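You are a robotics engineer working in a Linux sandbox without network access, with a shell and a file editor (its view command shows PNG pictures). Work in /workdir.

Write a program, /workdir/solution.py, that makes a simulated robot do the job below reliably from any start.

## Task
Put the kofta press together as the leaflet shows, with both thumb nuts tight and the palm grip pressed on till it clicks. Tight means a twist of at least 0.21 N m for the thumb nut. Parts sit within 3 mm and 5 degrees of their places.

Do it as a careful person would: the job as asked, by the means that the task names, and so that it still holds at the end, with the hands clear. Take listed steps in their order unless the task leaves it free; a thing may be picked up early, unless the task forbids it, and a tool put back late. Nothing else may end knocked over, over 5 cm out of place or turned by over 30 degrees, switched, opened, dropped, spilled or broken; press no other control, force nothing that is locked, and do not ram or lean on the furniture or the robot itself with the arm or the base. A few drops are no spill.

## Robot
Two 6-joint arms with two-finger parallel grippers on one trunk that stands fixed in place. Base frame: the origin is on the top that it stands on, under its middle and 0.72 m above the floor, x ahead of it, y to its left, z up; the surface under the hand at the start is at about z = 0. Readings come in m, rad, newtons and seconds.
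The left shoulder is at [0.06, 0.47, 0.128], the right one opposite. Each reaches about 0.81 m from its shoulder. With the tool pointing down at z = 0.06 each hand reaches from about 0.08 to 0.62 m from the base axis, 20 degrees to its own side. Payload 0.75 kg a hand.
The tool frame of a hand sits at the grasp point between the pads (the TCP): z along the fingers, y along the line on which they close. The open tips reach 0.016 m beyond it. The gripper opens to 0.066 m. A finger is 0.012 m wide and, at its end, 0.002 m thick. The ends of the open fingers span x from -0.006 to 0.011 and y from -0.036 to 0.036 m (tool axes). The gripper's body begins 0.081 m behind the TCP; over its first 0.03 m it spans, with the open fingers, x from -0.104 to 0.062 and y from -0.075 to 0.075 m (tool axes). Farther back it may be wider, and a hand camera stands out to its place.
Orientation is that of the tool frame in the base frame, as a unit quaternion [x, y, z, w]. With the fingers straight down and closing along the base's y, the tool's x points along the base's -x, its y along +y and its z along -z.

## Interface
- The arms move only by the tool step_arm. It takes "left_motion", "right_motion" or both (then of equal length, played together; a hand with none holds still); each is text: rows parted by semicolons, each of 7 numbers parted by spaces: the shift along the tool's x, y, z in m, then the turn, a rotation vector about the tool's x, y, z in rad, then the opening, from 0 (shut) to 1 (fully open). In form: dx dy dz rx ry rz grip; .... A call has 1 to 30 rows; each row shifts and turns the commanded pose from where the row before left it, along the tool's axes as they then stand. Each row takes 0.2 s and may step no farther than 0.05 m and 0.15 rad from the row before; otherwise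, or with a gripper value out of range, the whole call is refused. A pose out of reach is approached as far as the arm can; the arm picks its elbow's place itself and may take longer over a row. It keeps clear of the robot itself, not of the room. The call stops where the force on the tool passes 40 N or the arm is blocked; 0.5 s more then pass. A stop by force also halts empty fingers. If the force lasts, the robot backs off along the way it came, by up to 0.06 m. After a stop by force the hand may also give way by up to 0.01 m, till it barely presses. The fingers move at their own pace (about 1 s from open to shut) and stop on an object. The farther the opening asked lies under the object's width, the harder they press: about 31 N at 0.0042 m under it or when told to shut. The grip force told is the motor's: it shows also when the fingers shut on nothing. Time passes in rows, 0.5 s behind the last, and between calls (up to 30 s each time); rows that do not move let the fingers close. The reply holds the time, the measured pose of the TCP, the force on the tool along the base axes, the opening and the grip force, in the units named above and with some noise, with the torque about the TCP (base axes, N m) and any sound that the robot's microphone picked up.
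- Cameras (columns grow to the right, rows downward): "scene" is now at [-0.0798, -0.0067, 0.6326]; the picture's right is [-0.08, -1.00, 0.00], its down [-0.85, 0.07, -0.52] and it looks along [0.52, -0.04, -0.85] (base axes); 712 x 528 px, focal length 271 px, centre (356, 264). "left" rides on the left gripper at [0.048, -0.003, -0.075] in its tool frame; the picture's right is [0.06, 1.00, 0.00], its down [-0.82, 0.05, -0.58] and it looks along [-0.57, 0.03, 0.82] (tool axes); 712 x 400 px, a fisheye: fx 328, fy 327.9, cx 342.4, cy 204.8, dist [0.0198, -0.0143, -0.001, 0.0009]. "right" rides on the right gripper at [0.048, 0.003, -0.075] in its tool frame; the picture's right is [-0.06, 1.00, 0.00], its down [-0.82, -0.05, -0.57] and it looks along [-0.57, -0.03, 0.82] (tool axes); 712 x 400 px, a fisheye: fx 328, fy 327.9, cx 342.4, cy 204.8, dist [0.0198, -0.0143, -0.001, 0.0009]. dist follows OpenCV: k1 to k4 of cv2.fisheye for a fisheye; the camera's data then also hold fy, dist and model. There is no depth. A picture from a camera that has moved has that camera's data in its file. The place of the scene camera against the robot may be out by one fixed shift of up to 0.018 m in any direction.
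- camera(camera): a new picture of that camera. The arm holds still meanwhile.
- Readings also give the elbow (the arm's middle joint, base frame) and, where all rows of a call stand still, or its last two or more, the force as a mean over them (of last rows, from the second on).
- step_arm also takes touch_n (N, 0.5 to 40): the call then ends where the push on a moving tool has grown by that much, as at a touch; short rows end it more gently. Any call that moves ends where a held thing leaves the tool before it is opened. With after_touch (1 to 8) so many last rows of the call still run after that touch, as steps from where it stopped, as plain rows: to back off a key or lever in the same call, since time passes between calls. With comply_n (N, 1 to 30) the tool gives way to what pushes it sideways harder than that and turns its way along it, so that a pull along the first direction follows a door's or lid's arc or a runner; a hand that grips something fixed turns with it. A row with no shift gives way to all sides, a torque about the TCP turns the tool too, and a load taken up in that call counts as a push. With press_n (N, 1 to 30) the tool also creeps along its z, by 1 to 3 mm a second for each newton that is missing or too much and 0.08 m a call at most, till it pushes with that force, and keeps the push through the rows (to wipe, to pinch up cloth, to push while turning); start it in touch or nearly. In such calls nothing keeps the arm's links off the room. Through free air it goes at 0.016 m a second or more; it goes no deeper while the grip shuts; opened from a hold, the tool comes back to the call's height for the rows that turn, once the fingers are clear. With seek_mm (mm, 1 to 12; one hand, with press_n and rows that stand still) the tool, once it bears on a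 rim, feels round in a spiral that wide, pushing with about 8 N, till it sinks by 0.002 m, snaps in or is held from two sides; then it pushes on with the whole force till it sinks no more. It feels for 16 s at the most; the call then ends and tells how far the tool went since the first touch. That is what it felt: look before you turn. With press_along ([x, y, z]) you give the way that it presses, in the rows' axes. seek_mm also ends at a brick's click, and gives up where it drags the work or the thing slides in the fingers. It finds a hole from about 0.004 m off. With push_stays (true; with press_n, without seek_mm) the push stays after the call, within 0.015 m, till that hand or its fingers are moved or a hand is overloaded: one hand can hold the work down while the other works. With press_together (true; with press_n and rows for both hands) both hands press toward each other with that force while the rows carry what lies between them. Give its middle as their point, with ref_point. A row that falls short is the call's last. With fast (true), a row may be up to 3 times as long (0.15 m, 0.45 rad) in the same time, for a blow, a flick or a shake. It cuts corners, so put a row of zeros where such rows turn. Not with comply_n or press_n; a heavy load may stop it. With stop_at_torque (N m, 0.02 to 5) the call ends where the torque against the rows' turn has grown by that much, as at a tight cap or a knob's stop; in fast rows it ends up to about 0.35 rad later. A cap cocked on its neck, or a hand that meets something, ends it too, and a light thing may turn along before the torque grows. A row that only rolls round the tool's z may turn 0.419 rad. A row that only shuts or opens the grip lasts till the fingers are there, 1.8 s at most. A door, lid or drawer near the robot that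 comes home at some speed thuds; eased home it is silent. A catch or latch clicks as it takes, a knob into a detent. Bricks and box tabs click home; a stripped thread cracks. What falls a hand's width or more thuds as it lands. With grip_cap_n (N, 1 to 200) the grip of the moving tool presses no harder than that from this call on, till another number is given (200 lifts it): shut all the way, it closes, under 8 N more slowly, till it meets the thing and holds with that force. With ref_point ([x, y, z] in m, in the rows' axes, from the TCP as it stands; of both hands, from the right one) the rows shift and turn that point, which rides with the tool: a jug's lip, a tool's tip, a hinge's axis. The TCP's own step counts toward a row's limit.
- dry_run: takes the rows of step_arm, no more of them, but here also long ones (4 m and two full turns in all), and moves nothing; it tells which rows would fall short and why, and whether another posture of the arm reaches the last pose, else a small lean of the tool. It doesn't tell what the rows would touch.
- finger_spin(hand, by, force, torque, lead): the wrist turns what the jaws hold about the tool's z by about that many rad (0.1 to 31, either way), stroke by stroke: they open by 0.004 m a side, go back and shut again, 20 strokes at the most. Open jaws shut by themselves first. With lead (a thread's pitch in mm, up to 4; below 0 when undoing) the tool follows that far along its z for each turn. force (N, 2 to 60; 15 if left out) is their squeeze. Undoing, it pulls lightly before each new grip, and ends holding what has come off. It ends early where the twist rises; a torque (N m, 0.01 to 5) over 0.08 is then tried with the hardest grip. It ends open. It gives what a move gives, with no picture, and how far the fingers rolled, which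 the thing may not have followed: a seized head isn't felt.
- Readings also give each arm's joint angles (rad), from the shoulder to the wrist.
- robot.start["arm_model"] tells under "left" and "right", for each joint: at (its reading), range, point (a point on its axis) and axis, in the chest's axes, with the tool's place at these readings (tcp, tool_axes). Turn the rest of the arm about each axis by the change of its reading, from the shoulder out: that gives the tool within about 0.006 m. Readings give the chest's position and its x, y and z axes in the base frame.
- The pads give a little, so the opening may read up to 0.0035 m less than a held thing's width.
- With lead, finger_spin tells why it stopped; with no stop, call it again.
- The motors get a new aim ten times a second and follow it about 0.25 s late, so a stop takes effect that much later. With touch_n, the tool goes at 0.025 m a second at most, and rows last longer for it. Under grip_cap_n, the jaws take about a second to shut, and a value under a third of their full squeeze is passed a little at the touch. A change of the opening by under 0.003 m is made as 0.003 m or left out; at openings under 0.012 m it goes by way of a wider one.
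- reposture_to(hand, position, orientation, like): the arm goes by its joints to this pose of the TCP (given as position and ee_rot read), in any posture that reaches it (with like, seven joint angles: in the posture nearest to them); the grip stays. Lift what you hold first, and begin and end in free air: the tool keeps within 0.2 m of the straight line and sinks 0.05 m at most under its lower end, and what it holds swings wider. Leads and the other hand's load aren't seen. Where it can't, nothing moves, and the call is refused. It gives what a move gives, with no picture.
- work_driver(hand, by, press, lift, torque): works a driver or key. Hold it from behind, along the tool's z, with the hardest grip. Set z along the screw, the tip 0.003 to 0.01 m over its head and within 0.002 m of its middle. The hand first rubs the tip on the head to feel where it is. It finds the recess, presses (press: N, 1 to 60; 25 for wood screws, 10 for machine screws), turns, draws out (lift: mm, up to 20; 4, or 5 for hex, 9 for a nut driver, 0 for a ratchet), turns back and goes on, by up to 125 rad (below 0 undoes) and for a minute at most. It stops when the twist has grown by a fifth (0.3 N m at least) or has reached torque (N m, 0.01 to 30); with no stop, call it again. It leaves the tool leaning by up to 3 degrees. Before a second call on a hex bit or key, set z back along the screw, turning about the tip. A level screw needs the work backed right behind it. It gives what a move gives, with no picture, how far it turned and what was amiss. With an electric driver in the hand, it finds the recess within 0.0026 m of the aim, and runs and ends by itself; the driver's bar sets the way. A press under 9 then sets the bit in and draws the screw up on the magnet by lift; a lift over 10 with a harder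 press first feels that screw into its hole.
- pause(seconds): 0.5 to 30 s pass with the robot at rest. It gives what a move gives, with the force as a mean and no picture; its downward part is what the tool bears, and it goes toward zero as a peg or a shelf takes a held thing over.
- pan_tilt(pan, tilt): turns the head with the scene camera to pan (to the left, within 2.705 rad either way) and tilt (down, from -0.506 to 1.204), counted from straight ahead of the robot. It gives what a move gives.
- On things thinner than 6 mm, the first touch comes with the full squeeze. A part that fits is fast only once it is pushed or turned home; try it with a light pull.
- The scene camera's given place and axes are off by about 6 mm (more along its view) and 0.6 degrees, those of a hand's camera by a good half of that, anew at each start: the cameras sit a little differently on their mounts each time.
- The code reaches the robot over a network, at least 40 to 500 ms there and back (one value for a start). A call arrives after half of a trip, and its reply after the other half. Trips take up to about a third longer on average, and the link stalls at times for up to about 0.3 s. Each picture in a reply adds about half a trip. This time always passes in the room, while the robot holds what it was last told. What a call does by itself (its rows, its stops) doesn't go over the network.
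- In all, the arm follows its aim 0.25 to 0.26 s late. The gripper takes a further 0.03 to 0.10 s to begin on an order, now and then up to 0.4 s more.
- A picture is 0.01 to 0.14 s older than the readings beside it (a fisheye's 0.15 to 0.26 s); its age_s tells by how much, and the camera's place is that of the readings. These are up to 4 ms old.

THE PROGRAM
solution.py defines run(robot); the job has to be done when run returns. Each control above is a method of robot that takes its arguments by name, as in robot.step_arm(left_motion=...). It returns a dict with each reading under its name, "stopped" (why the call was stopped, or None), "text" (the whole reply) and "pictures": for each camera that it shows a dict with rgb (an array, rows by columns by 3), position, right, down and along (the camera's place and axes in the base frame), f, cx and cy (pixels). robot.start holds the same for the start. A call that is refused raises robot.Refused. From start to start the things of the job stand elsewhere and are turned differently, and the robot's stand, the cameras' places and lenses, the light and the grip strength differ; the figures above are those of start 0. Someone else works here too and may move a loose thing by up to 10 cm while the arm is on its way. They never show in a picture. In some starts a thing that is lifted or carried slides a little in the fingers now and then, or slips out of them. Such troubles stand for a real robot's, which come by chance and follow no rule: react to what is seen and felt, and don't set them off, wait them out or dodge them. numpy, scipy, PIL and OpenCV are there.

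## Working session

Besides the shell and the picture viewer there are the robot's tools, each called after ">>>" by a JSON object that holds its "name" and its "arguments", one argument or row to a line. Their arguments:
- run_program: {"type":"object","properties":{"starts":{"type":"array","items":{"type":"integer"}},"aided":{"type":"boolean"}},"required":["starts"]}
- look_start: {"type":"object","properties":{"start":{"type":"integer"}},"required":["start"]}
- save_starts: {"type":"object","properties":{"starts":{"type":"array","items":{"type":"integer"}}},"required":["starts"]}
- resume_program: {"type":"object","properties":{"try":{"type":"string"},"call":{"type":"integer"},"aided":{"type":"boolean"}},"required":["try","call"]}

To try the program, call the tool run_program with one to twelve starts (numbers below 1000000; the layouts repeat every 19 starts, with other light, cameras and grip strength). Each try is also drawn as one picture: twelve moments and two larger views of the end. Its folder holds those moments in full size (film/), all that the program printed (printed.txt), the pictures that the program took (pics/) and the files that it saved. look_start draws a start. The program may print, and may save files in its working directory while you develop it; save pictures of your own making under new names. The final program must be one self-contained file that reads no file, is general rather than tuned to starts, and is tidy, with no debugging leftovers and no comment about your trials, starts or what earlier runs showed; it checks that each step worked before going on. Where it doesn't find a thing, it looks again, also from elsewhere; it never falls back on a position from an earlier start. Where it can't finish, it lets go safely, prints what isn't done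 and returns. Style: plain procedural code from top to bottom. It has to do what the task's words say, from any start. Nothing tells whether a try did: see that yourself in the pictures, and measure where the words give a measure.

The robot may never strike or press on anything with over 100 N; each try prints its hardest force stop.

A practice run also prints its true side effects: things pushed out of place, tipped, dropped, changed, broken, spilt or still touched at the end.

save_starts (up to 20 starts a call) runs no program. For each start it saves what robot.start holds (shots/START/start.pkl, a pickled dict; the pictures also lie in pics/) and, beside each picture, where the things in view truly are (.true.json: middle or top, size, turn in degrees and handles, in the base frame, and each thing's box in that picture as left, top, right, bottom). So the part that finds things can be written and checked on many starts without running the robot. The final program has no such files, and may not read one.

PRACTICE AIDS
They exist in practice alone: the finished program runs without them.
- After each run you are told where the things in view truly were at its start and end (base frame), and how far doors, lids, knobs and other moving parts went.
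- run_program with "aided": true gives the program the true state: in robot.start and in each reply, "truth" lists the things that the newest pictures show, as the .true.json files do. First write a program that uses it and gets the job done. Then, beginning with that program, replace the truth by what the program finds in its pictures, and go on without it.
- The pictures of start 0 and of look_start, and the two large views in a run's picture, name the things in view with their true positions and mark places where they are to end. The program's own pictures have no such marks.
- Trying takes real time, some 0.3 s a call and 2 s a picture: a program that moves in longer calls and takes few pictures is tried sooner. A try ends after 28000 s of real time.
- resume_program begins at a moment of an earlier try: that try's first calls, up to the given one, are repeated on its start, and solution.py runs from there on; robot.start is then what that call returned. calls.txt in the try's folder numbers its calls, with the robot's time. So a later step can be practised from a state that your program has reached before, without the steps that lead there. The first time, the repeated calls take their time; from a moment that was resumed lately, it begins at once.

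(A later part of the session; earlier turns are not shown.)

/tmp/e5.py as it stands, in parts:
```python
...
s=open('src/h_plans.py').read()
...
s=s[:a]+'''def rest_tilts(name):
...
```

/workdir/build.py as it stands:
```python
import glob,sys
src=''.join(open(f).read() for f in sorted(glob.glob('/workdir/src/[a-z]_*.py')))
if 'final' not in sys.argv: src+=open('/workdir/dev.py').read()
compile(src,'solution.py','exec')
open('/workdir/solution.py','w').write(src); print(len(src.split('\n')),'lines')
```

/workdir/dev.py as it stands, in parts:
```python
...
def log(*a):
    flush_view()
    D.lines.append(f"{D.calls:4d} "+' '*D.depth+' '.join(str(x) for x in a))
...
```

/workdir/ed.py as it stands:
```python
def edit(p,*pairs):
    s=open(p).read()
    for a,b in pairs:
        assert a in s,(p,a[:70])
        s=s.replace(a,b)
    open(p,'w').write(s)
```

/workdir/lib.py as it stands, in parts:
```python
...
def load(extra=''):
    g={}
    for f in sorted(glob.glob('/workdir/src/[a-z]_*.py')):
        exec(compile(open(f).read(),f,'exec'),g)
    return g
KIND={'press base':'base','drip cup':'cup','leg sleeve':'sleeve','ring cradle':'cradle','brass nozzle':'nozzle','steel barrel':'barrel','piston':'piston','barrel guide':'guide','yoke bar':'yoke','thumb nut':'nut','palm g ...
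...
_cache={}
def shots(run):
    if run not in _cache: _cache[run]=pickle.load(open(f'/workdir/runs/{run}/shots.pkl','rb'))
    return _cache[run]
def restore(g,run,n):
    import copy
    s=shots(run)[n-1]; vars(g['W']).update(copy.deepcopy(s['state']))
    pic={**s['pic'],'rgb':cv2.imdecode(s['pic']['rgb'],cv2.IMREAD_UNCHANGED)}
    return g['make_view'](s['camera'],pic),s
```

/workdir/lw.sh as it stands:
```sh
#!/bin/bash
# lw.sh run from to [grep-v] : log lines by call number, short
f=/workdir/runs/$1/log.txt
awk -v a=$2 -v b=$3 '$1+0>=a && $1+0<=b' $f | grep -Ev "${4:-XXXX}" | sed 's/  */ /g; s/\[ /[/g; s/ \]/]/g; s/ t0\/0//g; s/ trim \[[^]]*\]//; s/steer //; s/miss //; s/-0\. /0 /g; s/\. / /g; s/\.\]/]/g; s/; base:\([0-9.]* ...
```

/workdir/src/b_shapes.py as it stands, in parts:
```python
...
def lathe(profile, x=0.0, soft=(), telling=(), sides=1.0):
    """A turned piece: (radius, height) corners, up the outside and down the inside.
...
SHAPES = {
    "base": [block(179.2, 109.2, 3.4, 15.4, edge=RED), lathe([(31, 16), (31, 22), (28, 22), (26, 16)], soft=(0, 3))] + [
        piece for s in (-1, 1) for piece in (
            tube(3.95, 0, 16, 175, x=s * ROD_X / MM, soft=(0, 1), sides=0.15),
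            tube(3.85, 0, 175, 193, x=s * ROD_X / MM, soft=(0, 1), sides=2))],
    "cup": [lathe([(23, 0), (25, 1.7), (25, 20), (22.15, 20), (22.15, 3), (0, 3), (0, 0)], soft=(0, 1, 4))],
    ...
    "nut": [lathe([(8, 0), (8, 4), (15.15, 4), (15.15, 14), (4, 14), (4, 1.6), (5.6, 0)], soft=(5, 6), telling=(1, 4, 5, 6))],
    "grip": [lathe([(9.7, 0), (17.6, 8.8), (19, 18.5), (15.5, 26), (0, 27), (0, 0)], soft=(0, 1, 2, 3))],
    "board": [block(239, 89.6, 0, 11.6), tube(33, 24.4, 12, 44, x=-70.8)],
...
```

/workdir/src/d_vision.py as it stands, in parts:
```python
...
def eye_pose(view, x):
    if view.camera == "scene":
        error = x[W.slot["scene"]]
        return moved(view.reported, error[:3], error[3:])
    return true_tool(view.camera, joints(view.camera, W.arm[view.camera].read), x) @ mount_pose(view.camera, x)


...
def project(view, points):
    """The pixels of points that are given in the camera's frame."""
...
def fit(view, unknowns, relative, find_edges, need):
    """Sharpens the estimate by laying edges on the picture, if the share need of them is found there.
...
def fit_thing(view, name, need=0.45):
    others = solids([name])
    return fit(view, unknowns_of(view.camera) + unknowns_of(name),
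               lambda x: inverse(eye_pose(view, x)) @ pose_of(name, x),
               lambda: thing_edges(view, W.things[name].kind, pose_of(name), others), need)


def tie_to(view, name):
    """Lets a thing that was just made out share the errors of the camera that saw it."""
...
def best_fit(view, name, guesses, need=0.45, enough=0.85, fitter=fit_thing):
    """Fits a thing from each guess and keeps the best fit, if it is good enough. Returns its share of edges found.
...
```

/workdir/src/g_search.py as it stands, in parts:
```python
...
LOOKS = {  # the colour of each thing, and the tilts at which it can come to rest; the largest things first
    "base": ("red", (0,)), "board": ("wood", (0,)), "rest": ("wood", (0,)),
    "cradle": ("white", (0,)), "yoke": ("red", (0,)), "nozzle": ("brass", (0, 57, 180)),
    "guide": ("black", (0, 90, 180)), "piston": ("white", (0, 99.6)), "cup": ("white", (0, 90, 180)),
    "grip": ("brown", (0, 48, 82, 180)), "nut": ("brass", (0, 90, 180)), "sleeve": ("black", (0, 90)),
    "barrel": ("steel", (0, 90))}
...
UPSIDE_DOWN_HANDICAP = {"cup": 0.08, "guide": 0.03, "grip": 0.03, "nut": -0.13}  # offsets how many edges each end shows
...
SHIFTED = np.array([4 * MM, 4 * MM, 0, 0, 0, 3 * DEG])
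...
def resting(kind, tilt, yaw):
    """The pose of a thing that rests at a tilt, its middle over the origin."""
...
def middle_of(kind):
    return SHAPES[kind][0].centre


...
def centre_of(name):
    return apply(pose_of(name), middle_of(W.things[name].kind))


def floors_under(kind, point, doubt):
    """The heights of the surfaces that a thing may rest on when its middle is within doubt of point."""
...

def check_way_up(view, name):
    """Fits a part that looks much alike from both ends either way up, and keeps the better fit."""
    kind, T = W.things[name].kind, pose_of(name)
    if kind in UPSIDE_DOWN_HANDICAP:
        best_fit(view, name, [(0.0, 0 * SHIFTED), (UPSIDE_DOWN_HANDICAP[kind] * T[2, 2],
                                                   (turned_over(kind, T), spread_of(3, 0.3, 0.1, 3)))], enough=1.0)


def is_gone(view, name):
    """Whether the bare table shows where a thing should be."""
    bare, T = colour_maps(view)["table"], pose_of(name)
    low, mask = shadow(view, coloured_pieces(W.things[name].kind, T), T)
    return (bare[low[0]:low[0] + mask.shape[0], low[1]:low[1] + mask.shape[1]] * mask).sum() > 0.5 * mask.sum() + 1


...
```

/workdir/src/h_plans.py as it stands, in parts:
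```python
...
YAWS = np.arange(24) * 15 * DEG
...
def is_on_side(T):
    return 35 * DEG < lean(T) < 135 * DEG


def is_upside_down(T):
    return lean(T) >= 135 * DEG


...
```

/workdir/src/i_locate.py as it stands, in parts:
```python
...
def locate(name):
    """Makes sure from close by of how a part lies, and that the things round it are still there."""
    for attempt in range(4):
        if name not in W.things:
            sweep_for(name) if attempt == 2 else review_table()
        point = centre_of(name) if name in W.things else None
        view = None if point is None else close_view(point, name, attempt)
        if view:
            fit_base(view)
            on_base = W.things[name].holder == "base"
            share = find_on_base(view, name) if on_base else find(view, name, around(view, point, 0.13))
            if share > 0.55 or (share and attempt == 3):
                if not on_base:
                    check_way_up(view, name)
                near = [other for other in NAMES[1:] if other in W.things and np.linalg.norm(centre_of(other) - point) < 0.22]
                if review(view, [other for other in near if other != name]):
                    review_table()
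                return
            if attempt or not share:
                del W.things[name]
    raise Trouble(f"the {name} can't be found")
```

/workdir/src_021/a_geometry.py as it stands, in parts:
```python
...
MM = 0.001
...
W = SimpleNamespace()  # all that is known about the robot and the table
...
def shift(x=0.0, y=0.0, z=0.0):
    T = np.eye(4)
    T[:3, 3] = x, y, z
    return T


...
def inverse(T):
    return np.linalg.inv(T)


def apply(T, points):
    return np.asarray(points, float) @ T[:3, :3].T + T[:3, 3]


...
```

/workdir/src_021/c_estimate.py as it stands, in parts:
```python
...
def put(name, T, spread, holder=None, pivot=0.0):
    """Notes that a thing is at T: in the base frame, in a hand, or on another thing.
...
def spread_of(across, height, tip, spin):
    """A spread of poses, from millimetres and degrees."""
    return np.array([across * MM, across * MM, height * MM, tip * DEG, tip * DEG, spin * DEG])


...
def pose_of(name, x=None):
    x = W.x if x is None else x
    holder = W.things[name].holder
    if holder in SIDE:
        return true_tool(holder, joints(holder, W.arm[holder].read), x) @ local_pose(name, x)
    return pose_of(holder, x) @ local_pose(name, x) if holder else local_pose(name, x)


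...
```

```bash
cd /workdir; ./lw.sh 022_start1 518 545 | cut -c1-170; echo; ./lw.sh 022_start2 452 480 | cut -c1-170; echo;  ./lw.sh 022_start1 1275 1450 "z=" | cut -c1-190
```

```text
 518 pic 98 right piston:0.91 e[-5 -3 0] t1/1 L[2.5 -0.6 -0.1 0.4 1.5 -0]; base:0.80
 518 LET_GO right
 519 grip 26 -> 25.7 0.0N
 520 z=211.2 [0.6 1.1 0.4 -0.3 0.2 -0.4] F [0 1 -3]
 521 pic 99 right base:0.78 e[-5 -3 0]; piston:0.83 e[-4 -3 -1] t1/1 L[-0.1 -0.9 -0.8 -0.9 0.6 -0];
 522 z=245.4 [1.1 0.9 -0.5 -0.4 0.3 -0.1] F [-5 -5 -3]
 523 z=279.9 [0.9 1.3 -2 -0.4 0.4 0] F [-5 -4 -4]
 523 ASSEMBLE guide
 523 LOCATE guide
 525 travel right [383.2 -318.1 129.2] tilt 0 [2.4 -1.3 0.1]
 526 pic 100 right base:0.86 e[-5 -3 0]; guide:0.00 e[-5 -3 -1]; guide:0.78 e[-6 -4 -1]; guide:0.78 e[-6 -4 -1];
 526 PICK guide right tilt 0 q=[0.4 0.4 1.8 0 1 -0.1] cpu 128 real 1342
 527 travel right [438.3 -296.1 56.9] tilt 0 [1.8 -3.8 2.7]
 528 pic 101 right base:0.81 e[-5 -3 0]; guide:0.00 e[69 0 -1];
 528 TROUBLE the guide is not where it was
 528 TROUBLE the guide is not where it was
 528 RECOVER 
 531 z=94.6 [2 0.7 2.9 -0.1 0 -0.3] F [0 0 -2]
 531 REVIEW_TABLE 
 532 travel right [270 -560 340] tilt 10 [0.6 -0.2 0.7]
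 533 pic 102 scene base:0.87 e[-5 -3 0]; guide:0.00 e[69 0 -1]; guide:0.95 e[-5 -3 0];
 533 ASSEMBLE guide
 533 LOCATE guide
 534 travel right [309.6 -325.7 129.2] tilt 0 [1.4 -2.3 1.3]
 535 pic 103 right base:0.80 e[-5 -3 0]; guide:0.00 e[-5 -3 0]; guide:0.79 e[-6 -3 -1]; guide:0.79 e[-6 -3 -1];
 535 PICK guide right tilt 10 q=[0.5 0.1 2.2 0 0.7 -0] cpu 131 real 1362
 536 travel right [356.2 -303.2 56.9] tilt 10 [1.9 -2.2 0.1]
 537 pic 104 right base:0.83 e[-5 -3 0]; guide:0.71 e[-6 -3 -1];
 538 z=46.9 [0.5 -0.9 0.3 0.1 -0.4 -0.1] F [0 0 2]
 539 z=40.0 [0.2 -0.6 0 -0.3 0.2 0.1] F [0 0 2]
 540 pic 105 right base:0.84 e[-5 -3 0]; guide:0.75 e[-6 -3 -1];
 541 z=36.0 [0 0 0.8 0.2 -0.1 -0] F [-1 -2 1]
 542 z=26.2 [0.8 0 -0.2 -0.1 0.3 -0] F [0 0 2]
 543 z=22.2 [1.2 0.1 0.6 0.1 -0.4 -0.1] F [-2 -1 0]
 544 grip 0 -> 54.8 32.9N
 545 z=66.7 [0.2 0.3 1 0.1 0 0.1] F [1 0 -4]

 452 pic 99 right piston:0.83 e[-1 4 1] L[0.9 0.1 -0.5 0 0.3 0.1]; base:0.79
 452 LET_GO right
 453 grip 26 -> 25.5 0.0N
 454 z=213.1 [0.8 0.5 1.7 0.4 0.2 0.4] F [1 2 -3]
 455 pic 100 right base:0.89 e[-1 4 0]; piston:0.86 e[-1 4 1] L[-0.4 0.5 1.1 0.2 0.2 0];
 456 z=245.5 [0.9 0.9 2 0.1 0.1 -0.3] F [0 1 -2]
 457 z=279.8 [0.7 0.8 0.9 -0.1 0 0] F [-4 -4 -3]
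 457 ASSEMBLE guide
 457 LOCATE guide
 459 travel right [79.5 -430.7 235.7] tilt 0 [2.7 2.3 2.3]
 460 pic 101 right base:0.80 e[-1 4 0]; guide:0.85 e[2 1 -1]; guide:0.85 e[2 1 -1];
 460 PICK guide right tilt 10 q=[1 -0.2 2.6 0 0.9 -0] cpu 101 real 1095
 461 travel right [156.2 -332.1 55.6] tilt 10 [-0.9 -1.5 1.2]
 462 pic 102 right guide:0.00 e[-49 22 -1];
 462 TROUBLE the guide is not where it was
 462 TROUBLE the guide is not where it was
 462 RECOVER 
 465 z=93.8 [1.1 0.8 0.6 -0.5 0.4 -0.3] F [0 0 -4]
 465 REVIEW_TABLE 
 467 travel right [270 -560 340] tilt 10 [3.8 -0.2 4.5]
 468 pic 103 scene base:0.83 e[-1 4 0]; guide:0.00 e[-49 22 -1]; guide:0.89 e[2 2 -1];
 468 ASSEMBLE guide
 468 LOCATE guide
 470 travel right [106.5 -426 235.7] tilt 0 [2 1.2 0.5]
 471 pic 104 right base:0.82 e[-1 4 0]; guide:0.87 e[3 2 -1]; guide:0.87 e[3 2 -1];
 471 PICK guide right tilt 0 q=[0.6 -0.3 2.7 0 0.8 0.1] cpu 104 real 1123
 472 travel right [204.7 -360.6 57] tilt 0 [0.2 -1.7 1.6]
 473 pic 105 right base:0.87 e[-1 4 0]; guide:0.73 e[3 2 -1];
 474 z=47.0 [-0.1 -0.2 0.8 0.2 -0.3 0.1] F [1 1 2]
 475 z=40.0 [-0.2 -0.2 0.5 -0.4 0.2 0.1] F [1 0 3]
 476 pic 106 right base:0.86 e[-1 4 0]; guide:0.76 e[3 2 -1];
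 477 z=36.0 [1 0.3 0.4 0.3 0 -0.3] F [0 -1 3]
 478 z=26.0 [0.9 -0.7 0 0 0.1 -0.3] F [0 0 3]
 479 z=22.0 [0.1 -0.3 -0.2 -0.3 0 0.2] F [0 2 2]
 480 grip 0 -> 54.2 32.6N

1275 twist 0.4 F [0.1 -0.3 1.6] 27.0
1276 twist 0.41 F [-1.8 -3.2 0.8] 27.0
1278 grip 42 -> 42.0 0.1N
1279 tight nut (0.405, np.float64(0.19685185185185186))
1279 CLICK_GRIP 
1279 ASSEMBLE grip
1279 LOCATE grip
1281 travel right [29.4 -297.1 137] tilt 0 [-2.3 1.7 3.1]
1282 pic 214 right base:0.91 e[-4 -1 0]; grip:0.89 e[-4 -1 2] t48/0; grip:0.87 e[-4 -1 2] t48/0;
1282 PICK grip right tilt 40 q=[1.8 -0.2 2.6 -0.1 0.7 -2.4] cpu 230 real 3809
1283 travel right [19 -252.4 62.8] tilt 8 [-4.4 1 4.3]
1284 pic 215 right grip:0.72 e[-5 2 5] t37/0;
1287 pic 216 right grip:0.00 e[-5 2 5] t37/0;
1287 TROUBLE the grip is not where it was
1287 TROUBLE the grip is not where it was
1287 TROUBLE the grip is not where it was
1287 RECOVER 
1290 REVIEW_TABLE 
1291 travel left [270 560 340] tilt 10 [4.3 -5 9.4]
1293 travel right [270 -560 340] tilt 10 [3.4 -1 2.5]
1294 pic 217 scene base:0.84 e[-4 -1 0];
1294 CLICK_GRIP 
1294 ASSEMBLE grip
1294 LOCATE grip
1297 travel right [29 -294.1 139.8] tilt 0 [-2.3 -0.1 0.8]
1298 pic 218 right base:0.83 e[-4 -1 0]; grip:0.83 e[-4 -2 5] t37/0; grip:0.82 e[-4 -2 5] t37/0;
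1298 PICK grip right tilt 50 q=[1.7 0 2.3 0 1.1 0.3] cpu 234 real 3844
1299 travel right [22.4 -230.7 64.7] tilt 13 [-2.1 -0.3 3.8]
1300 pic 219 right grip:0.80 e[-5 -1 5] t37/0;
1303 pic 220 right grip:0.79 e[-5 -1 5] t37/0;
1307 grip 0 -> 36.5 33.4N
1309 pic 221 right grip:0.82 e[-4 -1 2] t39/0 L[-1.1 -0.8 3.5 0.8 -0.7 2.2];
1309 SET_DOWN right
1311 travel right [388.6 -176.5 252.6] tilt 51 [1.5 -0.7 -3.4]
1312 pic 222 right grip:0.84 e[-4 -2 0] t1/39 L[0.2 -0.1 -0.5 0.1 0.2 0.7]; base:0.78
1315 pic 223 right grip:0.86 e[-4 -3 -1] t1/38 L[0.1 -0.2 -0.3 0.2 -0.3 1.1]; base:0.73
1317 pic 224 right grip:0.86 e[-4 -2 -1] t0/38 L[0.1 -0.2 -0.4 0.2 -0.2 1.3]; base:0.78
1317 LOWER right
1334 pic 225 right grip:0.83 e[-5 -3 -1] t12/37 L[11.8 0.5 -6.3 -1.4 10.6 -2.7]; base:0.78
1336 pic 226 right grip:0.85 e[-4 -3 -1] t1/26 L[0.1 -0.1 0.2 0.1 0.6 0.3]; base:0.88
1338 pic 227 right grip:0.85 e[-5 -2 0] t0/25 L[0.1 -0.1 0.2 0.1 0.6 0.5]; base:0.87
1340 pic 228 right grip:0.84 e[-4 -2 -1] t0/25 L[0.1 -0.1 0.2 0.2 0.6 0.6]; base:0.86
1348 pic 229 right grip:0.84 e[-4 -2 0] t0/25 L[0.2 -0.1 0.2 0.1 0.7 0.5]; base:0.91
1350 pic 230 right grip:0.85 e[-5 -2 0] t0/25 L[0.1 -0.1 0.2 0.2 0.7 0.7]; base:0.86
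1352 pic 231 right grip:0.83 e[-4 -2 0] t0/24 L[0.1 -0.1 0.3 0.2 0.6 0.6]; base:0.85
1354 pic 232 right grip:0.83 e[-5 -2 0] t0/25 L[0.1 -0.1 0.3 0.1 0.7 0.3]; base:0.87
1361 pic 233 right grip:0.85 e[-5 -2 0] t0/25 L[0.2 -0.1 0.2 0.2 0.5 0.6]; base:0.88
1363 pic 234 right grip:0.83 e[-5 -2 0] t0/25 L[0.1 -0.1 0.3 0.2 0.6 0.6]; base:0.87
1365 pic 235 right grip:0.83 e[-5 -3 0] t0/25 L[0.2 -0.2 0.2 0.2 0.7 0.8]; base:0.89
1367 pic 236 right grip:0.85 e[-5 -2 0] t0/25 L[0.2 -0.1 0.2 0.1 0.7 0.5]; base:0.86
1375 pic 237 right grip:0.82 e[-5 -2 0] t0/23 L[0.3 -0.1 0.1 0.2 0.4 0.9]; base:0.89
1377 pic 238 right grip:0.80 e[-5 -2 0] t1/23 L[0.3 -0.1 0.1 0.2 0.5 0.8]; base:0.88
1379 pic 239 right grip:0.82 e[-5 -2 0] t0/23 L[0.3 -0.1 0.1 0.2 0.5 0.7]; base:0.87
1381 pic 240 right grip:0.81 e[-5 -2 1] t0/23 L[0.3 -0.1 0.1 0.2 0.5 0.8]; base:0.89
1391 >> step_arm ['heard: thud', 'stopped in row 2 (right hand): the held thing left the tool; the commanded pose is now the measured one']
1391 TROUBLE the right arm was stopped: stopped in row 2 (right hand): the held thing left the tool; the commanded pose is now the measured one
1391 TROUBLE the right arm was stopped: stopped in row 2 (right hand): the held thing left the tool; the commanded pose is now the measured one
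1391 TROUBLE the right arm was stopped: stopped in row 2 (right hand): the held thing left the tool; the commanded pose is now the measured one
1391 TROUBLE the right arm was stopped: stopped in row 2 (right hand): the held thing left the tool; the commanded pose is now the measured one
1391 RECOVER 
1394 grip 0 -> 8.3 33.0N
1395 grip 20 -> 20.3 0.1N
1396 LOCATE_BASE 
1397 travel right [314.3 -222.4 273.3] tilt 0 [2.1 -1.3 -0.1]
1398 pic 241 right base:0.73 e[-5 -1 0]; grip:none;
1398 REVIEW_TABLE 
1400 travel right [270 -560 340] tilt 10 [3.1 0.9 1.7]
1401 pic 242 scene base:0.84 e[-5 -1 0]; grip:0.95 e[-4 -1 -1];
1401 CLICK_GRIP 
1401 ASSEMBLE grip
1401 LOCATE grip
1403 travel left [263.5 104.4 134.2] tilt 0 [1.2 2.6 -3.3]
1404 pic 243 left base:0.82 e[-5 -1 0]; grip:0.90 e[-4 0 0]; grip:0.90 e[-4 0 0];
1404 PICK grip right tilt 10 q=[1.2 0.8 1 0 1.1 0.1] cpu 259 real 4159
1406 travel left [270 560 340] tilt 10 [6 -5 6.7]
1408 travel right [291.7 54.6 62] tilt 10 [1.9 -1.6 4]
1409 pic 244 right grip:0.81 e[-5 -3 0];
1412 pic 245 right grip:0.77 e[-5 -3 0];
1416 grip 0 -> 36.7 33.2N
1418 pic 246 right grip:0.90 e[-5 -3 0] t1/1 L[0.4 0.1 0 -0.1 0.3 0.1];
1418 SET_DOWN right
1419 travel right [382.1 -166.8 255.7] tilt 10 [0 -1.5 -0.7]
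1420 pic 247 right grip:0.85 e[-6 -4 -1] L[0.4 0.1 -0.1 -0.2 0.1 0.1]; base:0.76
1423 pic 248 right grip:0.83 e[-6 -3 0] L[0.5 0.1 -0.1 -0.1 0.1 0.1]; base:0.82
1425 pic 249 right grip:0.86 e[-6 -4 0] L[0.4 0.1 -0.1 -0.1 0.1 0.1]; base:0.84
1425 LOWER right
1433 pic 250 right grip:0.79 e[-6 -4 0] t0/3 L[0.6 0.1 0.2 -0.1 0.9 0]; base:0.80
1433 LET_GO right
1434 grip 54 -> 53.7 0.0N
1436 pic 251 right base:0.78 e[-5 -1 0]; grip:0.69 e[-6 -4 1] t1/0 L[-0.9 -1.5 1.9 -0.1 -1.2 0];
1438 travel right [383.3 -165.7 276.3] tilt 0 [0.6 -0.7 -0.7]
1439 pic 252 right base:0.84 e[-5 -2 0]; grip:0.88 e[-6 -2 0] t13/0 L[-1.2 3.5 1.8 13.5 -0.4 -0];
1440 grip 0 -> 0.0 23.9N
1446 >> step_arm ['heard: snap']
1450 travel right [270 -560 340] tilt 10 [3.1 0 0.5]
1450 END cpu 268.504159051 real 4282.19852232933
```

```bash
cd /workdir; grep -n "grip:" runs/022_start1/log.txt | head -6 | sed 's/.*pic/pic/' | grep -o "pic [0-9]* [a-z]*\|grip:[^;]*;" | tr '\n' ' '; echo; for s in 1 2 5 6 9 10 11 12 15 16 17 18; do echo -n "s$s: "; grep -o "[a-z 2]*:[0-9.]* e[^;]* t[0-9]*/[0-9]*" runs/022_start$s/log.txt | awk '{split($NF,a,"[t/]"); d=a[2]-a[3]; if (d>8||d<-8) {split($0,b,":"); print b[1] " " $NF}}' | sed 's/ *\(left\|right\|scene\) //' | sort | uniq -c | sort -rn | head -4 | tr '\n' ';' | sed 's/  */ /g'; echo; done; cat > crop.py <<'EOF'
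"""crop.py out.png scale size RUN:pic:name ... : crops round a thing, raw and with its model"""
import sys,numpy as np
from lib import *
g=load(); W=g['W']; globals().update({k:v for k,v in g.items() if k[0]!='_'})
out,sc,size=sys.argv[1],float(sys.argv[2]),int(sys.argv[3]); tiles=[]
for a in sys.argv[4:]:
    run,n,name=a.split(':'); v,s=restore(g,run,int(n))
    t=[t for t in s['truth'] if KIND[t['name']]==name.split()[0]]
    c=centre_of(name) if name in W.things else np.array(t[0]['centre'])
    p=project(v,apply(inverse(eye_pose(v,W.x)),c)); im=cv2.imdecode(s['pic']['rgb'],1)[:,:,::-1]
    d=np.linalg.norm(c-eye_pose(v,W.x)[:3,3]); w=int(size*v.focal[0]/d/1000)
    tile=cv2.resize(cv2.getRectSubPix(np.ascontiguousarray(im),(w,w),tuple(map(float,p))),(int(sc),int(sc)),interpolation=cv2.INTER_CUBIC)
    cv2.putText(tile,a[-14:],(2,12),0,0.4,(0,255,255)); tiles.append(tile)
k=min(len(tiles),5); tiles+=[0*tiles[0]]*(-len(tiles)%k)
cv2.imwrite(out,np.vstack([np.hstack(tiles[i:i+k]) for i in range(0,len(tiles),k)]))
EOF
python crop.py v/a.png 240 64 022_start1:{214,215,216,221,223,226,243,245,246,252}:grip
```

```text
pic 1 scene grip:0.76 e[-11  7  2] t48/0; pic 13 right grip:0.86 e[-5 -1 2] t48/0; grip:0.86 e[-5 -1 2] t48/0; pic 214 right grip:0.89 e[-4 -1 2] t48/0; grip:0.87 e[-4 -1 2] t48/0; pic 215 right grip:0.72 e[-5 2 5] t37/0; pic 216 right grip:0.00 e[-5 2 5] t37/0; pic 218 right grip:0.83 e[-4 -2 5] t37/0; grip:0.82 e[-4 -2 5] t37/0; 
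s1:  8 grip t0/25; 5 grip t48/0; 4 grip t37/0; 3 grip t0/23;
s2: 
s5: 
s6: 
s9: 
s10: 
s11:  2 grip t48/0; 1 grip t11/0; 1 grip t1/12; 1 grip t0/12;
s12:  5 grip t1/12; 2 grip t0/12; 1 grip t12/1; 1 grip t1/13;
s15: 
s16: 
s17:  1 grip t180/0; 1 grip t180/0;
s18: 
```

View /workdir/v/a.png

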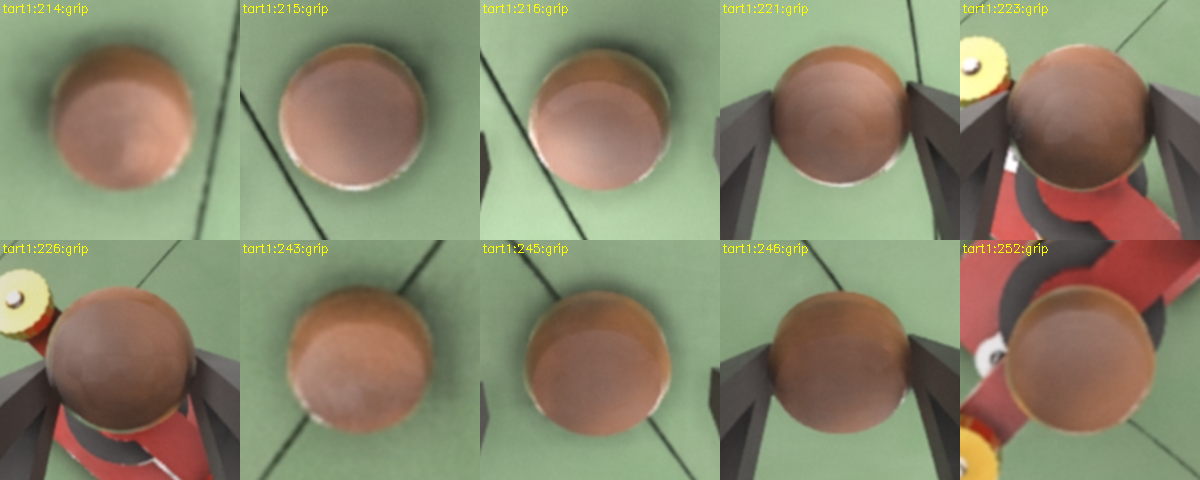

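```bash
cd /workdir; cat > t22.py <<'EOF'
"""collects grip views into a small cache"""
import sys,re,glob,pickle,lib,numpy as np
out=[]
for f in sorted(glob.glob('runs/02[12]_*/log.txt')):
    run=f.split('/')[1]; ns=[int(m.group(1)) for m in re.finditer(r' pic (\d+) (?:left|right) .*grip:',open(f).read())]
    S=lib.shots(run)
    for n in ns:
        s=S[n-1]
        if 'grip' in s['state']['things']: s['run']=run; out.append(s)
    lib._cache.clear()
import os; os.makedirs('runs/grips',exist_ok=True); pickle.dump(out,open('runs/grips/shots.pkl','wb')); print(len(out))
EOF
python t22.py; cat > t23.py <<'EOF'
import sys,re,time,numpy as np,collections
from lib import *
g=load(); W=g['W']; globals().update({k:v for k,v in g.items() if k[0]!='_'})
S=shots('grips'); views=[]
for i,s in enumerate(S):
    t=[t for t in s['truth'] or [] if t['name']=='palm grip']
    if t and t[0]['tilt']==0 and t[0]['centre'][2]<0.02 and s['state']['things']['grip'].holder is None:
        v,_=restore(g,'grips',i+1); d=np.linalg.norm(centre_of('grip')-eye_pose(v,W.x)[:3,3])
        if d<0.3: views.append((i+1,d))
print(len(views))
def trial(n,tilts):
    v,s=restore(g,'grips',n); W.fitted=[]; c=centre_of('grip')*[1,1,0]; keep=W.x,W.P,W.things,W.slot; out=[]
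    for tilt in tilts:
        W.x,W.P,W.things,W.slot=keep
        out.append(best_fit(v,'grip',[(0,(shift(*c)@resting('grip',tilt,y),spread_of(4,.3,.1,10))) for y in (YAWS[::3] if tilt%180 else [0])],0.1,enough=2))
    return out
if __name__=='__main__':
  for r3,z3,top in eval(sys.argv[1]):
    SHAPES['grip']=[lathe([(9.7,0),(17.6,8.8),(19,18.5),(r3,z3),(0,top),(0,0)],soft=(0,1,2),telling=(3,))]
    R=np.array([trial(n,[0]) for n,d in views[::2]]); D=np.array([d for n,d in views[::2]])
    print(r3,z3,top,'far',np.round(np.percentile(R[D>.17],[10,50]),2),'near',np.round(np.percentile(R[D<.17],[10,50]),2),flush=True)
EOF
(OMP_NUM_THREADS=1 python t23.py "[(15.5,26,27),(15,26,27),(14.5,26.5,27),(16,26,27)]" > /tmp/a.txt 2>&1 & OMP_NUM_THREADS=1 python t23.py "[(16,25,27),(15.5,25,27),(16.5,25,27),(15,27,27.01)]" > /tmp/b.txt 2>&1; wait); cat /tmp/a.txt /tmp/b.txt
```

```text
250
90
15.5 26 27 far [0.73 0.79] near [0.67 0.73]
15 26 27 far [0.58 0.62] near [0.51 0.63]
14.5 26.5 27 far [0.54 0.59] near [0.5  0.57]
16 26 27 far [0.78 0.82] near [0.63 0.7 ]
90
16 25 27 far [0.76 0.8 ] near [0.64 0.7 ]
15.5 25 27 far [0.66 0.76] near [0.63 0.71]
16.5 25 27 far [0.76 0.8 ] near [0.59 0.64]
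15 27 27.01 far [0.63 0.68] near [0.6  0.65]
```

```bash
cd /workdir; cat > t24.py <<'EOF'
import sys,copy
exec(open('t23.py').read().split("def trial")[0])
part=int(sys.argv[1]); cache=[]
for n,d in views[part::3][:26]:
    v,s=restore(g,'grips',n); W.fitted=[]; c=centre_of('grip')*[1,1,0]
    best_fit(v,'grip',[(0,(shift(*c),spread_of(4,.3,.1,10)))],0.1); c=centre_of('grip')*[1,1,0]
    v,s=restore(g,'grips',n); W.fitted=[]; put('grip',shift(*c),spread_of(1,.3,.1,1)); tie_to(v,'grip')
    cache.append((v,copy.deepcopy({k:x for k,x in vars(W).items() if k!='table'})))
def score(p):
    SHAPES['grip']=[lathe([(p[0],0),(p[1],p[2]),(p[3],p[4]),(p[5],p[6]),(0,p[7]),(0,0)],soft=(0,1,2),telling=(3,))]; r=[]
    for v,st in cache:
        vars(W).update(st); W.x,W.P=W.x.copy(),W.P.copy(); r.append(fit_thing(v,'grip',0.0) or 0)
    return np.mean(r)
p=np.array([9.7,17.6,8.8,19,18.5,15.8,26,27.]); best=score(p); print(best,flush=True)
for step in (0.6,0.3,0.3):
    for i,k in ((5,.5),(6,1),(3,.5),(4,2),(1,.7),(2,2),(0,2)):
        for sgn in (1,-1):
            moved_=False
            while True:
                q=p.copy(); q[i]+=sgn*step*k; q[7]=max(27,q[6]+.01); sc=score(q)
                if sc>best+0.0005: p,best,moved_=q,sc,True
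                else: break
            if moved_: break
    print(np.round(p,2),round(best,3),flush=True)
EOF
(OMP_NUM_THREADS=1 timeout 560 python t24.py 0 > /tmp/a.txt 2>&1 & OMP_NUM_THREADS=1 timeout 560 python t24.py 1 > /tmp/b.txt 2>&1; wait); cat /tmp/a.txt /tmp/b.txt
```

```text
90
0.7606430661310863
[ 8.5  18.02  8.8  19.   19.7  15.8  26.6  27.  ] 0.78
[ 9.1  18.02  8.8  19.   19.7  15.8  26.3  27.  ] 0.79
[ 9.1  18.02  8.8  19.   19.7  15.8  26.3  27.  ] 0.79
90
0.7733740574762451
[ 9.7  18.44  8.8  19.   19.7  16.1  26.   27.  ] 0.793
[10.9  18.44  8.8  19.   19.7  15.95 25.7  27.  ] 0.8
[10.9  18.44  8.2  19.   19.7  15.95 25.7  27.  ] 0.801
```

```bash
cd /workdir; python - <<'EOF'
from ed import edit
edit('src/b_shapes.py',
 ('"grip": [lathe([(9.7, 0), (17.6, 8.8), (19, 18.5), (15.5, 26), (0, 27), (0, 0)], soft=(0, 1, 2, 3))],',
  '"grip": [lathe([(10, 0), (18.1, 9), (19, 19.7), (15.9, 26), (0, 27), (0, 11), (3.6, 11), (3.6, 0)],\n                   soft=(1, 2, 6), telling=(3, 7))],'))
EOF
cat > t25.py <<'EOF'
import sys
exec(open('t23.py').read().split("if __name__")[0])
for far in (1,0):
    R=np.array([trial(n,[0,48,82,180]) for n,d in views[int(sys.argv[1])::2] if (d>.17)==far][:16])
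    print('far' if far else 'near','upright',(100*R[:,0]).astype(int)); 
    for k,t in ((1,48),(2,82),(3,180)): print('  margin',t,np.sort((100*(R[:,0]-R[:,k])).astype(int)))
EOF
(OMP_NUM_THREADS=1 timeout 560 python t25.py 0 > /tmp/a.txt 2>&1 & OMP_NUM_THREADS=1 timeout 560 python t25.py 1 > /tmp/b.txt 2>&1; wait); cat /tmp/a.txt /tmp/b.txt
```

```text
90
far upright [86 79 78 81 83 82 84 82 86 80 75 80 82 81 84 76]
  margin 48 [ 6  6  7  8  8  8 10 11 11 11 12 13 13 14 15 18]
  margin 82 [ 9 16 18 19 19 19 20 23 23 24 25 25 26 26 28 28]
  margin 180 [20 21 23 25 26 29 30 30 30 30 31 31 32 32 33 33]
near upright [85 69 81 84 84 21 79 78 76 82 75 74 81 70 74 75]
  margin 48 [-17   5   6   6   6   8  11  12  19  26  31  38  41  42  44  46]
  margin 82 [ 0 20 20 27 28 29 31 32 33 34 35 36 36 37 39 42]
  margin 180 [21 27 28 29 29 30 32 35 36 37 39 39 39 39 42 45]
90
far upright [86 85 76 79 80 85 79 79 80 81 80 83 83 80 83 80]
  margin 48 [ 5  7  7  8  8 10 11 12 12 12 13 14 15 15 15 20]
  margin 82 [14 16 17 18 18 20 22 22 23 26 26 27 28 28 31 37]
  margin 180 [18 19 22 23 24 24 25 25 27 27 28 28 28 29 29 38]
near upright [79 57 79 85 78 72 75 70 81 73 64 75 71 69 74 83]
  margin 48 [ 3  4  5  8  9 10 10 13 18 21 25 26 34 37 42 44]
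  margin 82 [20 22 22 23 23 28 29 32 32 33 35 36 38 39 40 44]
  margin 180 [22 24 25 30 30 32 32 32 34 34 34 35 37 39 40 41]
```

```bash
cd /workdir; python - <<'EOF'
from ed import edit
s=open('src/g_search.py').read()
a=s.index('def check_way_up('); b=s.index('def is_gone(')
s=s[:a]+'''def check_rest(view, name):
    """Fits a part that looks much alike from all sides in each way that it can rest there, and keeps the best fit."""
    kind, spot = W.things[name].kind, centre_of(name)

    def handicap(T):
        return UPSIDE_DOWN_HANDICAP[kind] if is_upside_down(T) else 0.03 * is_on_side(T)

    if kind in UPSIDE_DOWN_HANDICAP:
        poses = [shift(*spot[:2], floor) @ resting(kind, tilt, yaw) for floor in floors_under(kind, spot, 5 * MM)
                 for tilt in LOOKS[kind][1] for yaw in (YAWS[::3] if tilt % 180 else [0])]
        guesses = [(handicap(T), (T, spread_of(3, 0.3, 0.1, 12), None, middle_of(kind)[2])) for T in poses]
        best_fit(view, name, [(handicap(pose_of(name)) - 0.01, 0 * SHIFTED)] + guesses, enough=1.0)


'''+s[b:]
open('src/g_search.py','w').write(s)
edit('src/i_locate.py',('check_way_up(view, name)','check_rest(view, name)'))
EOF
for s in 11 12; do ./lw.sh 022_start$s 1 2000 | sed -n '/CLICK_GRIP/,$p' | sed -n '/SET_DOWN/,$p' | cut -c1-140 | head -64; done
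```

```text
 885 SET_DOWN right
 887 travel right [233.2 14.3 255.4] tilt 10 [-0.3 -0.9 4.7]
 888 pic 160 right grip:0.83 e[9 22 -1] t1/12 L[0.1 0 0.3 -0.1 0.2 -0]; base:0.87
 889 z=247.7 [-0.6 -0.6 2 0.3 0.2 0.1] F [1 8 4]
 890 z=243.7 [-0.3 0.2 0.5 0.3 0.1 0.1] F [3 8 3]
 891 pic 161 right grip:0.81 e[9 22 0] t0/12 L[0.1 0 0.3 -0.1 0.3 -0]; base:0.84
 892 z=241.6 [-0.1 -0.4 0.5 -0.1 -0.1 0] F [2 9 2]
 893 pic 162 right grip:0.85 e[10 22 0] t0/11 L[0.1 0.1 0.3 -0.1 0.3 -0]; base:0.85
 893 LOWER right
 894 z=237.0 [0.1 -0.4 1.1 -0.1 -0.1 0] F [2 5 0]
 895 z=232.5 [0.4 -0.1 -2.2 -0.4 0 0] F [2 8 3]
 896 z=229.9 [0.5 -1 -1.9 -0.7 0.1 -0.1] F [2 5 4]
 897 z=226.4 [0.8 -1.4 -4.8 -0.9 0.3 -0.1] F [2 8 6]
 898 z=224.2 [0.8 -1.7 -4.7 -0.9 0.2 -0.3] F [-1 -1 0]
 899 z=220.9 [0.9 -1.5 -4.2 -0.9 0.3 -0.3] F [2 8 7]
 901 pic 163 right grip:0.78 e[9 22 0] t0/5 L[0.3 0 -0.4 0 0.4 0.1]; base:0.81
 901 LET_GO right
 902 grip 54 -> 53.8 0.0N
 903 z=255.7 [0 0.6 -1.2 -0.7 0.2 0] F [-2 -7 -3]
 904 pic 164 right base:0.87 e[8 21 0]; grip:0.82 e[10 21 0] t1/0 L[-0.7 -0.7 1.1 0.6 0.2 -0];
 905 z=261.7 [-0.6 0.9 -4.5 -0.4 0.3 0] F [2 2 0]
 907 travel right [270 -560 340] tilt 10 [5.2 -1.1 0.7]
 909 travel left [233.9 18.2 277.2] tilt 10 [2 -0.1 -0.4]
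 910 pic 165 left base:0.79 e[9 22 0]; grip:0.79 e[8 23 0] L[-0.9 0.7 0.9 0 0 -0];
 911 grip 0 -> 0.0 26.0N
 912 z=263.1 [-0.9 1.5 0.6 -0.5 0.1 -0.2] F [4 -10 4]
 913 z=253.1 [0.2 0.5 0.3 -0.1 0 0.3] F [3 -8 3]
 914 z=249.1 [-0.7 0.4 -0.9 -0.2 0.1 -0] F [2 -8 4]
 915 z=238.0 [-0.6 -0.6 -6 1 0.4 -0.1] F [3 -8 6]
 916 z=237.0 [-0.8 -1 -6.8 1.2 0.4 -0.1] F [-2 6 2]
 917 z=235.0 [-1.2 -1.2 -8.9 1.4 0.6 -0.1] F [-1 4 4]
 918 z=233.0 [-1.5 -1.3 -10.7 1.7 0.7 -0.2] F [-2 4 8]
 919 z=230.9 [-1.6 -1.1 -12.4 1.7 0.8 -0.2] F [-1 5 10]
 920 z=228.7 [-1.8 -1 -14.6 2 0.8 -0] F [2 -3 15]
 921 z=226.7 [-1.9 -1.2 -16.3 2.2 0.9 0.1] F [0 -2 18]
 922 z=224.5 [-2.3 -1.1 -18.4 2.5 1 -0.1] F [-1 4 17]
 923 >> step_arm ['heard: snap']
 923 z=222.5 [-2.8 -1 -19.9 2.8 1.2 -0.1] F [1 0 21]
 925 z=277.7 [0.1 -0.8 -1.7 0.3 0.2 -0] F [-2 7 -5]
 927 travel left [270 560 340] tilt 10 [0.6 -3.9 2.2]
 927 END cpu 155.26863830399998 real 2660.0762293338776
 924 SET_DOWN right
 926 travel right [297.8 117.6 259.6] tilt 38 [5.6 -0.4 8.6]
 927 pic 162 right grip:0.66 e[1 3 -3] t1/13 L[-0.3 0 0.5 0.1 -0.4 -0.3]; base:0.85
 928 z=251.9 [-1.3 1.5 10.7 1.2 -0.5 -0.1] F [4 10 3]
 929 z=247.9 [-1.2 0.8 8.9 0.9 -0.6 0.1] F [5 10 4]
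 930 pic 163 right grip:0.59 e[2 4 -2] t1/13 L[-0.1 -0.1 0 0.2 -0.2 -0.7]; base:0.86
 931 z=245.6 [1 0.8 6.2 0.8 0 0.3] F [4 11 4]
 932 z=244.6 [0.4 0.1 4 0.4 0 -0.4] F [2 6 0]
 933 pic 164 right grip:0.64 e[2 4 -1] t0/12 L[-0.2 0 0.4 0.1 -0.4 -0.4]; base:0.86
 933 LOWER right
 934 z=236.6 [0.1 -0.9 -2.1 -0.2 -0.1 -0.2] F [4 9 3]
 935 z=233.7 [0.3 -0.9 -5 -0.6 0 0.2] F [4 10 5]
 936 z=231.6 [1 -0.6 -7 -0.8 0.2 0.2] F [0 0 4]
 937 z=229.6 [1.4 -0.5 -9 -1.1 0.2 0.4] F [-2 -4 1]
 938 z=227.6 [1.8 -0.4 -11 -1.2 0.4 -0] F [0 -1 6]
 940 pic 165 right grip:0.65 e[2 3 -2] t0/12 L[-0.1 0.2 0.3 0 -0.4 -0.1]; base:0.82
 941 z=244.4 [0.3 1.8 -1.1 -0.1 -0.2 0.2] F [-4 -9 -4]
 942 pic 166 right grip:0.65 e[2 4 -1] t1/12 L[-0.1 0.2 0.2 -0.1 -0.1 0.3]; base:0.82
 943 z=243.3 [-0.6 0.7 4.8 0.1 -0.2 0.2] F [2 4 4]
 944 pic 167 right grip:0.64 e[1 3 -2] t1/12 L[0 0 0 0.2 0 -0.6]; base:0.85
 945 z=242.2 [0.7 1.6 2.9 0.8 -0.2 -0.1] F [-4 -8 -3]
 946 pic 168 right grip:0.62 e[2 3 -2] t1/12 L[0.2 0.1 -0.3 0.2 0 -0.6]; base:0.84
 947 z=235.2 [0.5 0.9 -3.1 -0.2 0.1 0.1] F [4 9 6]
 948 z=232.8 [0.6 0.5 -5.6 -0.6 0.5 -0.2] F [-4 -8 4]
 949 z=230.8 [0.6 0.2 -7.6 -0.5 0.2 -0] F [-3 -9 3]
 950 z=228.8 [0.5 -0.2 -9.4 -0.9 0.4 0.2] F [2 5 9]
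 951 z=226.8 [0.6 -0.4 -11.6 -1.3 0.7 -0.1] F [1 2 10]
 953 pic 169 right grip:0.61 e[2 4 -2] t1/11 L[-0.2 0.2 0.4 0 -0.4 0.1]; base:0.83
 954 z=243.9 [0.1 1 3.6 0.4 0.1 0.1] F [-3 -9 -4]
 955 pic 170 right grip:0.63 e[1 3 -1] t1/12 L[0 0.1 -0.1 0.1 0 -0.4]; base:0.87
 956 z=242.7 [1 -0.2 1.9 0.3 -0.2 -0.1] F [3 7 2]
 957 pic 171 right grip:0.64 e[2 3 -2] t1/12 L[-0.1 -0.2 0.1 0.2 0 -0.8]; base:0.86
 958 z=241.8 [0.8 -0.1 0.9 0.4 -0.2 -0.1] F [2 5 1]
 959 pic 172 right grip:0.62 e[2 3 -2] t1/12 L[0 -0.2 0 0.3 0 -0.9]; base:0.86
 960 z=236.9 [0.9 -1.9 2.7 -0.1 0.1 -0.2] F [4 10 4]
 961 z=231.5 [1.1 -2.9 -1.3 -0.6 0.2 -0.3] F [2 8 0]
 962 z=228.9 [1.6 -2.4 1.2 -0.6 0.1 -0.1] F [5 14 4]
 964 pic 173 right grip:0.66 e[1 2 -1] t1/5 L[0.1 0 -1.1 0.1 -0.7 -0.2]; base:0.85
 964 LET_GO right
 965 grip 54 -> 54.2 0.1N
 966 z=258.0 [0.8 2.5 2.5 0.3 0 0.1] F [-4 -8 -4]
 967 pic 174 right base:0.80 e[1 2 1]; grip:0.79 e[1 2 -1] t1/0 L[-1.8 0.9 -0.8 0.4 1.1 0];
 968 z=260.3 [0.4 0.8 2.1 0.3 0 0.1] F [-1 0 -1]
 970 travel right [270 -560 340] tilt 10 [1 2.7 -6]
 972 travel left [301.8 120.1 277.1] tilt 0 [0.1 1.3 1.2]
 973 pic 175 left base:0.81 e[1 2 1]; grip:0.69 e[1 4 0] L[0.1 0.4 0.9 0 0 0];
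 974 grip 0 -> 0.0 24.8N
 975 z=263.0 [1.1 1.4 2.3 -0.3 0.2 -0] F [4 -7 3]
 976 z=253.0 [-1.8 0.7 2 0.1 0.2 -0] F [4 -5 3]
 977 z=249.0 [-0.6 -0.6 0.8 0.1 0.2 -0] F [4 -7 2]
 978 z=236.2 [0.3 -1.7 -7.2 0.9 0.7 -0] F [3 -4 7]
 979 z=236.4 [0.1 -1.8 -6.7 0.6 0.5 -0] F [-3 5 6]
 980 >> step_arm ['heard: snap']
 980 z=234.2 [-0.1 -2.3 -8 0.6 0.4 -0.2] F [-2 4 12]
 982 z=277.1 [0.8 -1.6 -0.7 0.1 0.1 -0] F [-2 5 -3]
 984 travel left [270 560 340] tilt 10 [8.5 -2.8 2.8]
 984 END cpu 161.879331329 real 3178.484066963196
```

```bash
cd /workdir && ls && wc -l src/*.py && python build.py && python -c "import ast;ast.parse(open('solution.py').read());print('ok')"
```

```text
__pycache__
a.txt
b.txt
build.py
crop.py
dev.py
e1.py
ed.py
explore1.py
explore2.py
f13.sh
f9.sh
lg.sh
lib.py
lw.sh
meas.py
old
pics
resume.py
runs
sh.py
shots
solution.py
src
src_021
stalls.py
start0
t1.py
t10.py
t11.py
t12.py
t13.py
t14.py
t15.py
t16.py
t17.py
t18.py
t19.py
t2.py
t20.py
t21.py
t22.py
t23.py
t24.py
t25.py
t3.py
t4.py
t5.py
t6.py
t7.py
t8.py
t9.py
tr.py
tw.sh
und.py
v
vis.py
x1.py
x2.py
xb.py
   94 src/a_geometry.py
  145 src/b_shapes.py
  133 src/c_estimate.py
  318 src/d_vision.py
  112 src/e_motion.py
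  180 src/f_paths.py
  217 src/g_search.py
  204 src/h_plans.py
  115 src/i_locate.py
  251 src/j_skills.py
  110 src/k_drag.py
   80 src/l_nuts.py
  134 src/m_job.py
 2093 total
2191 lines
ok
```

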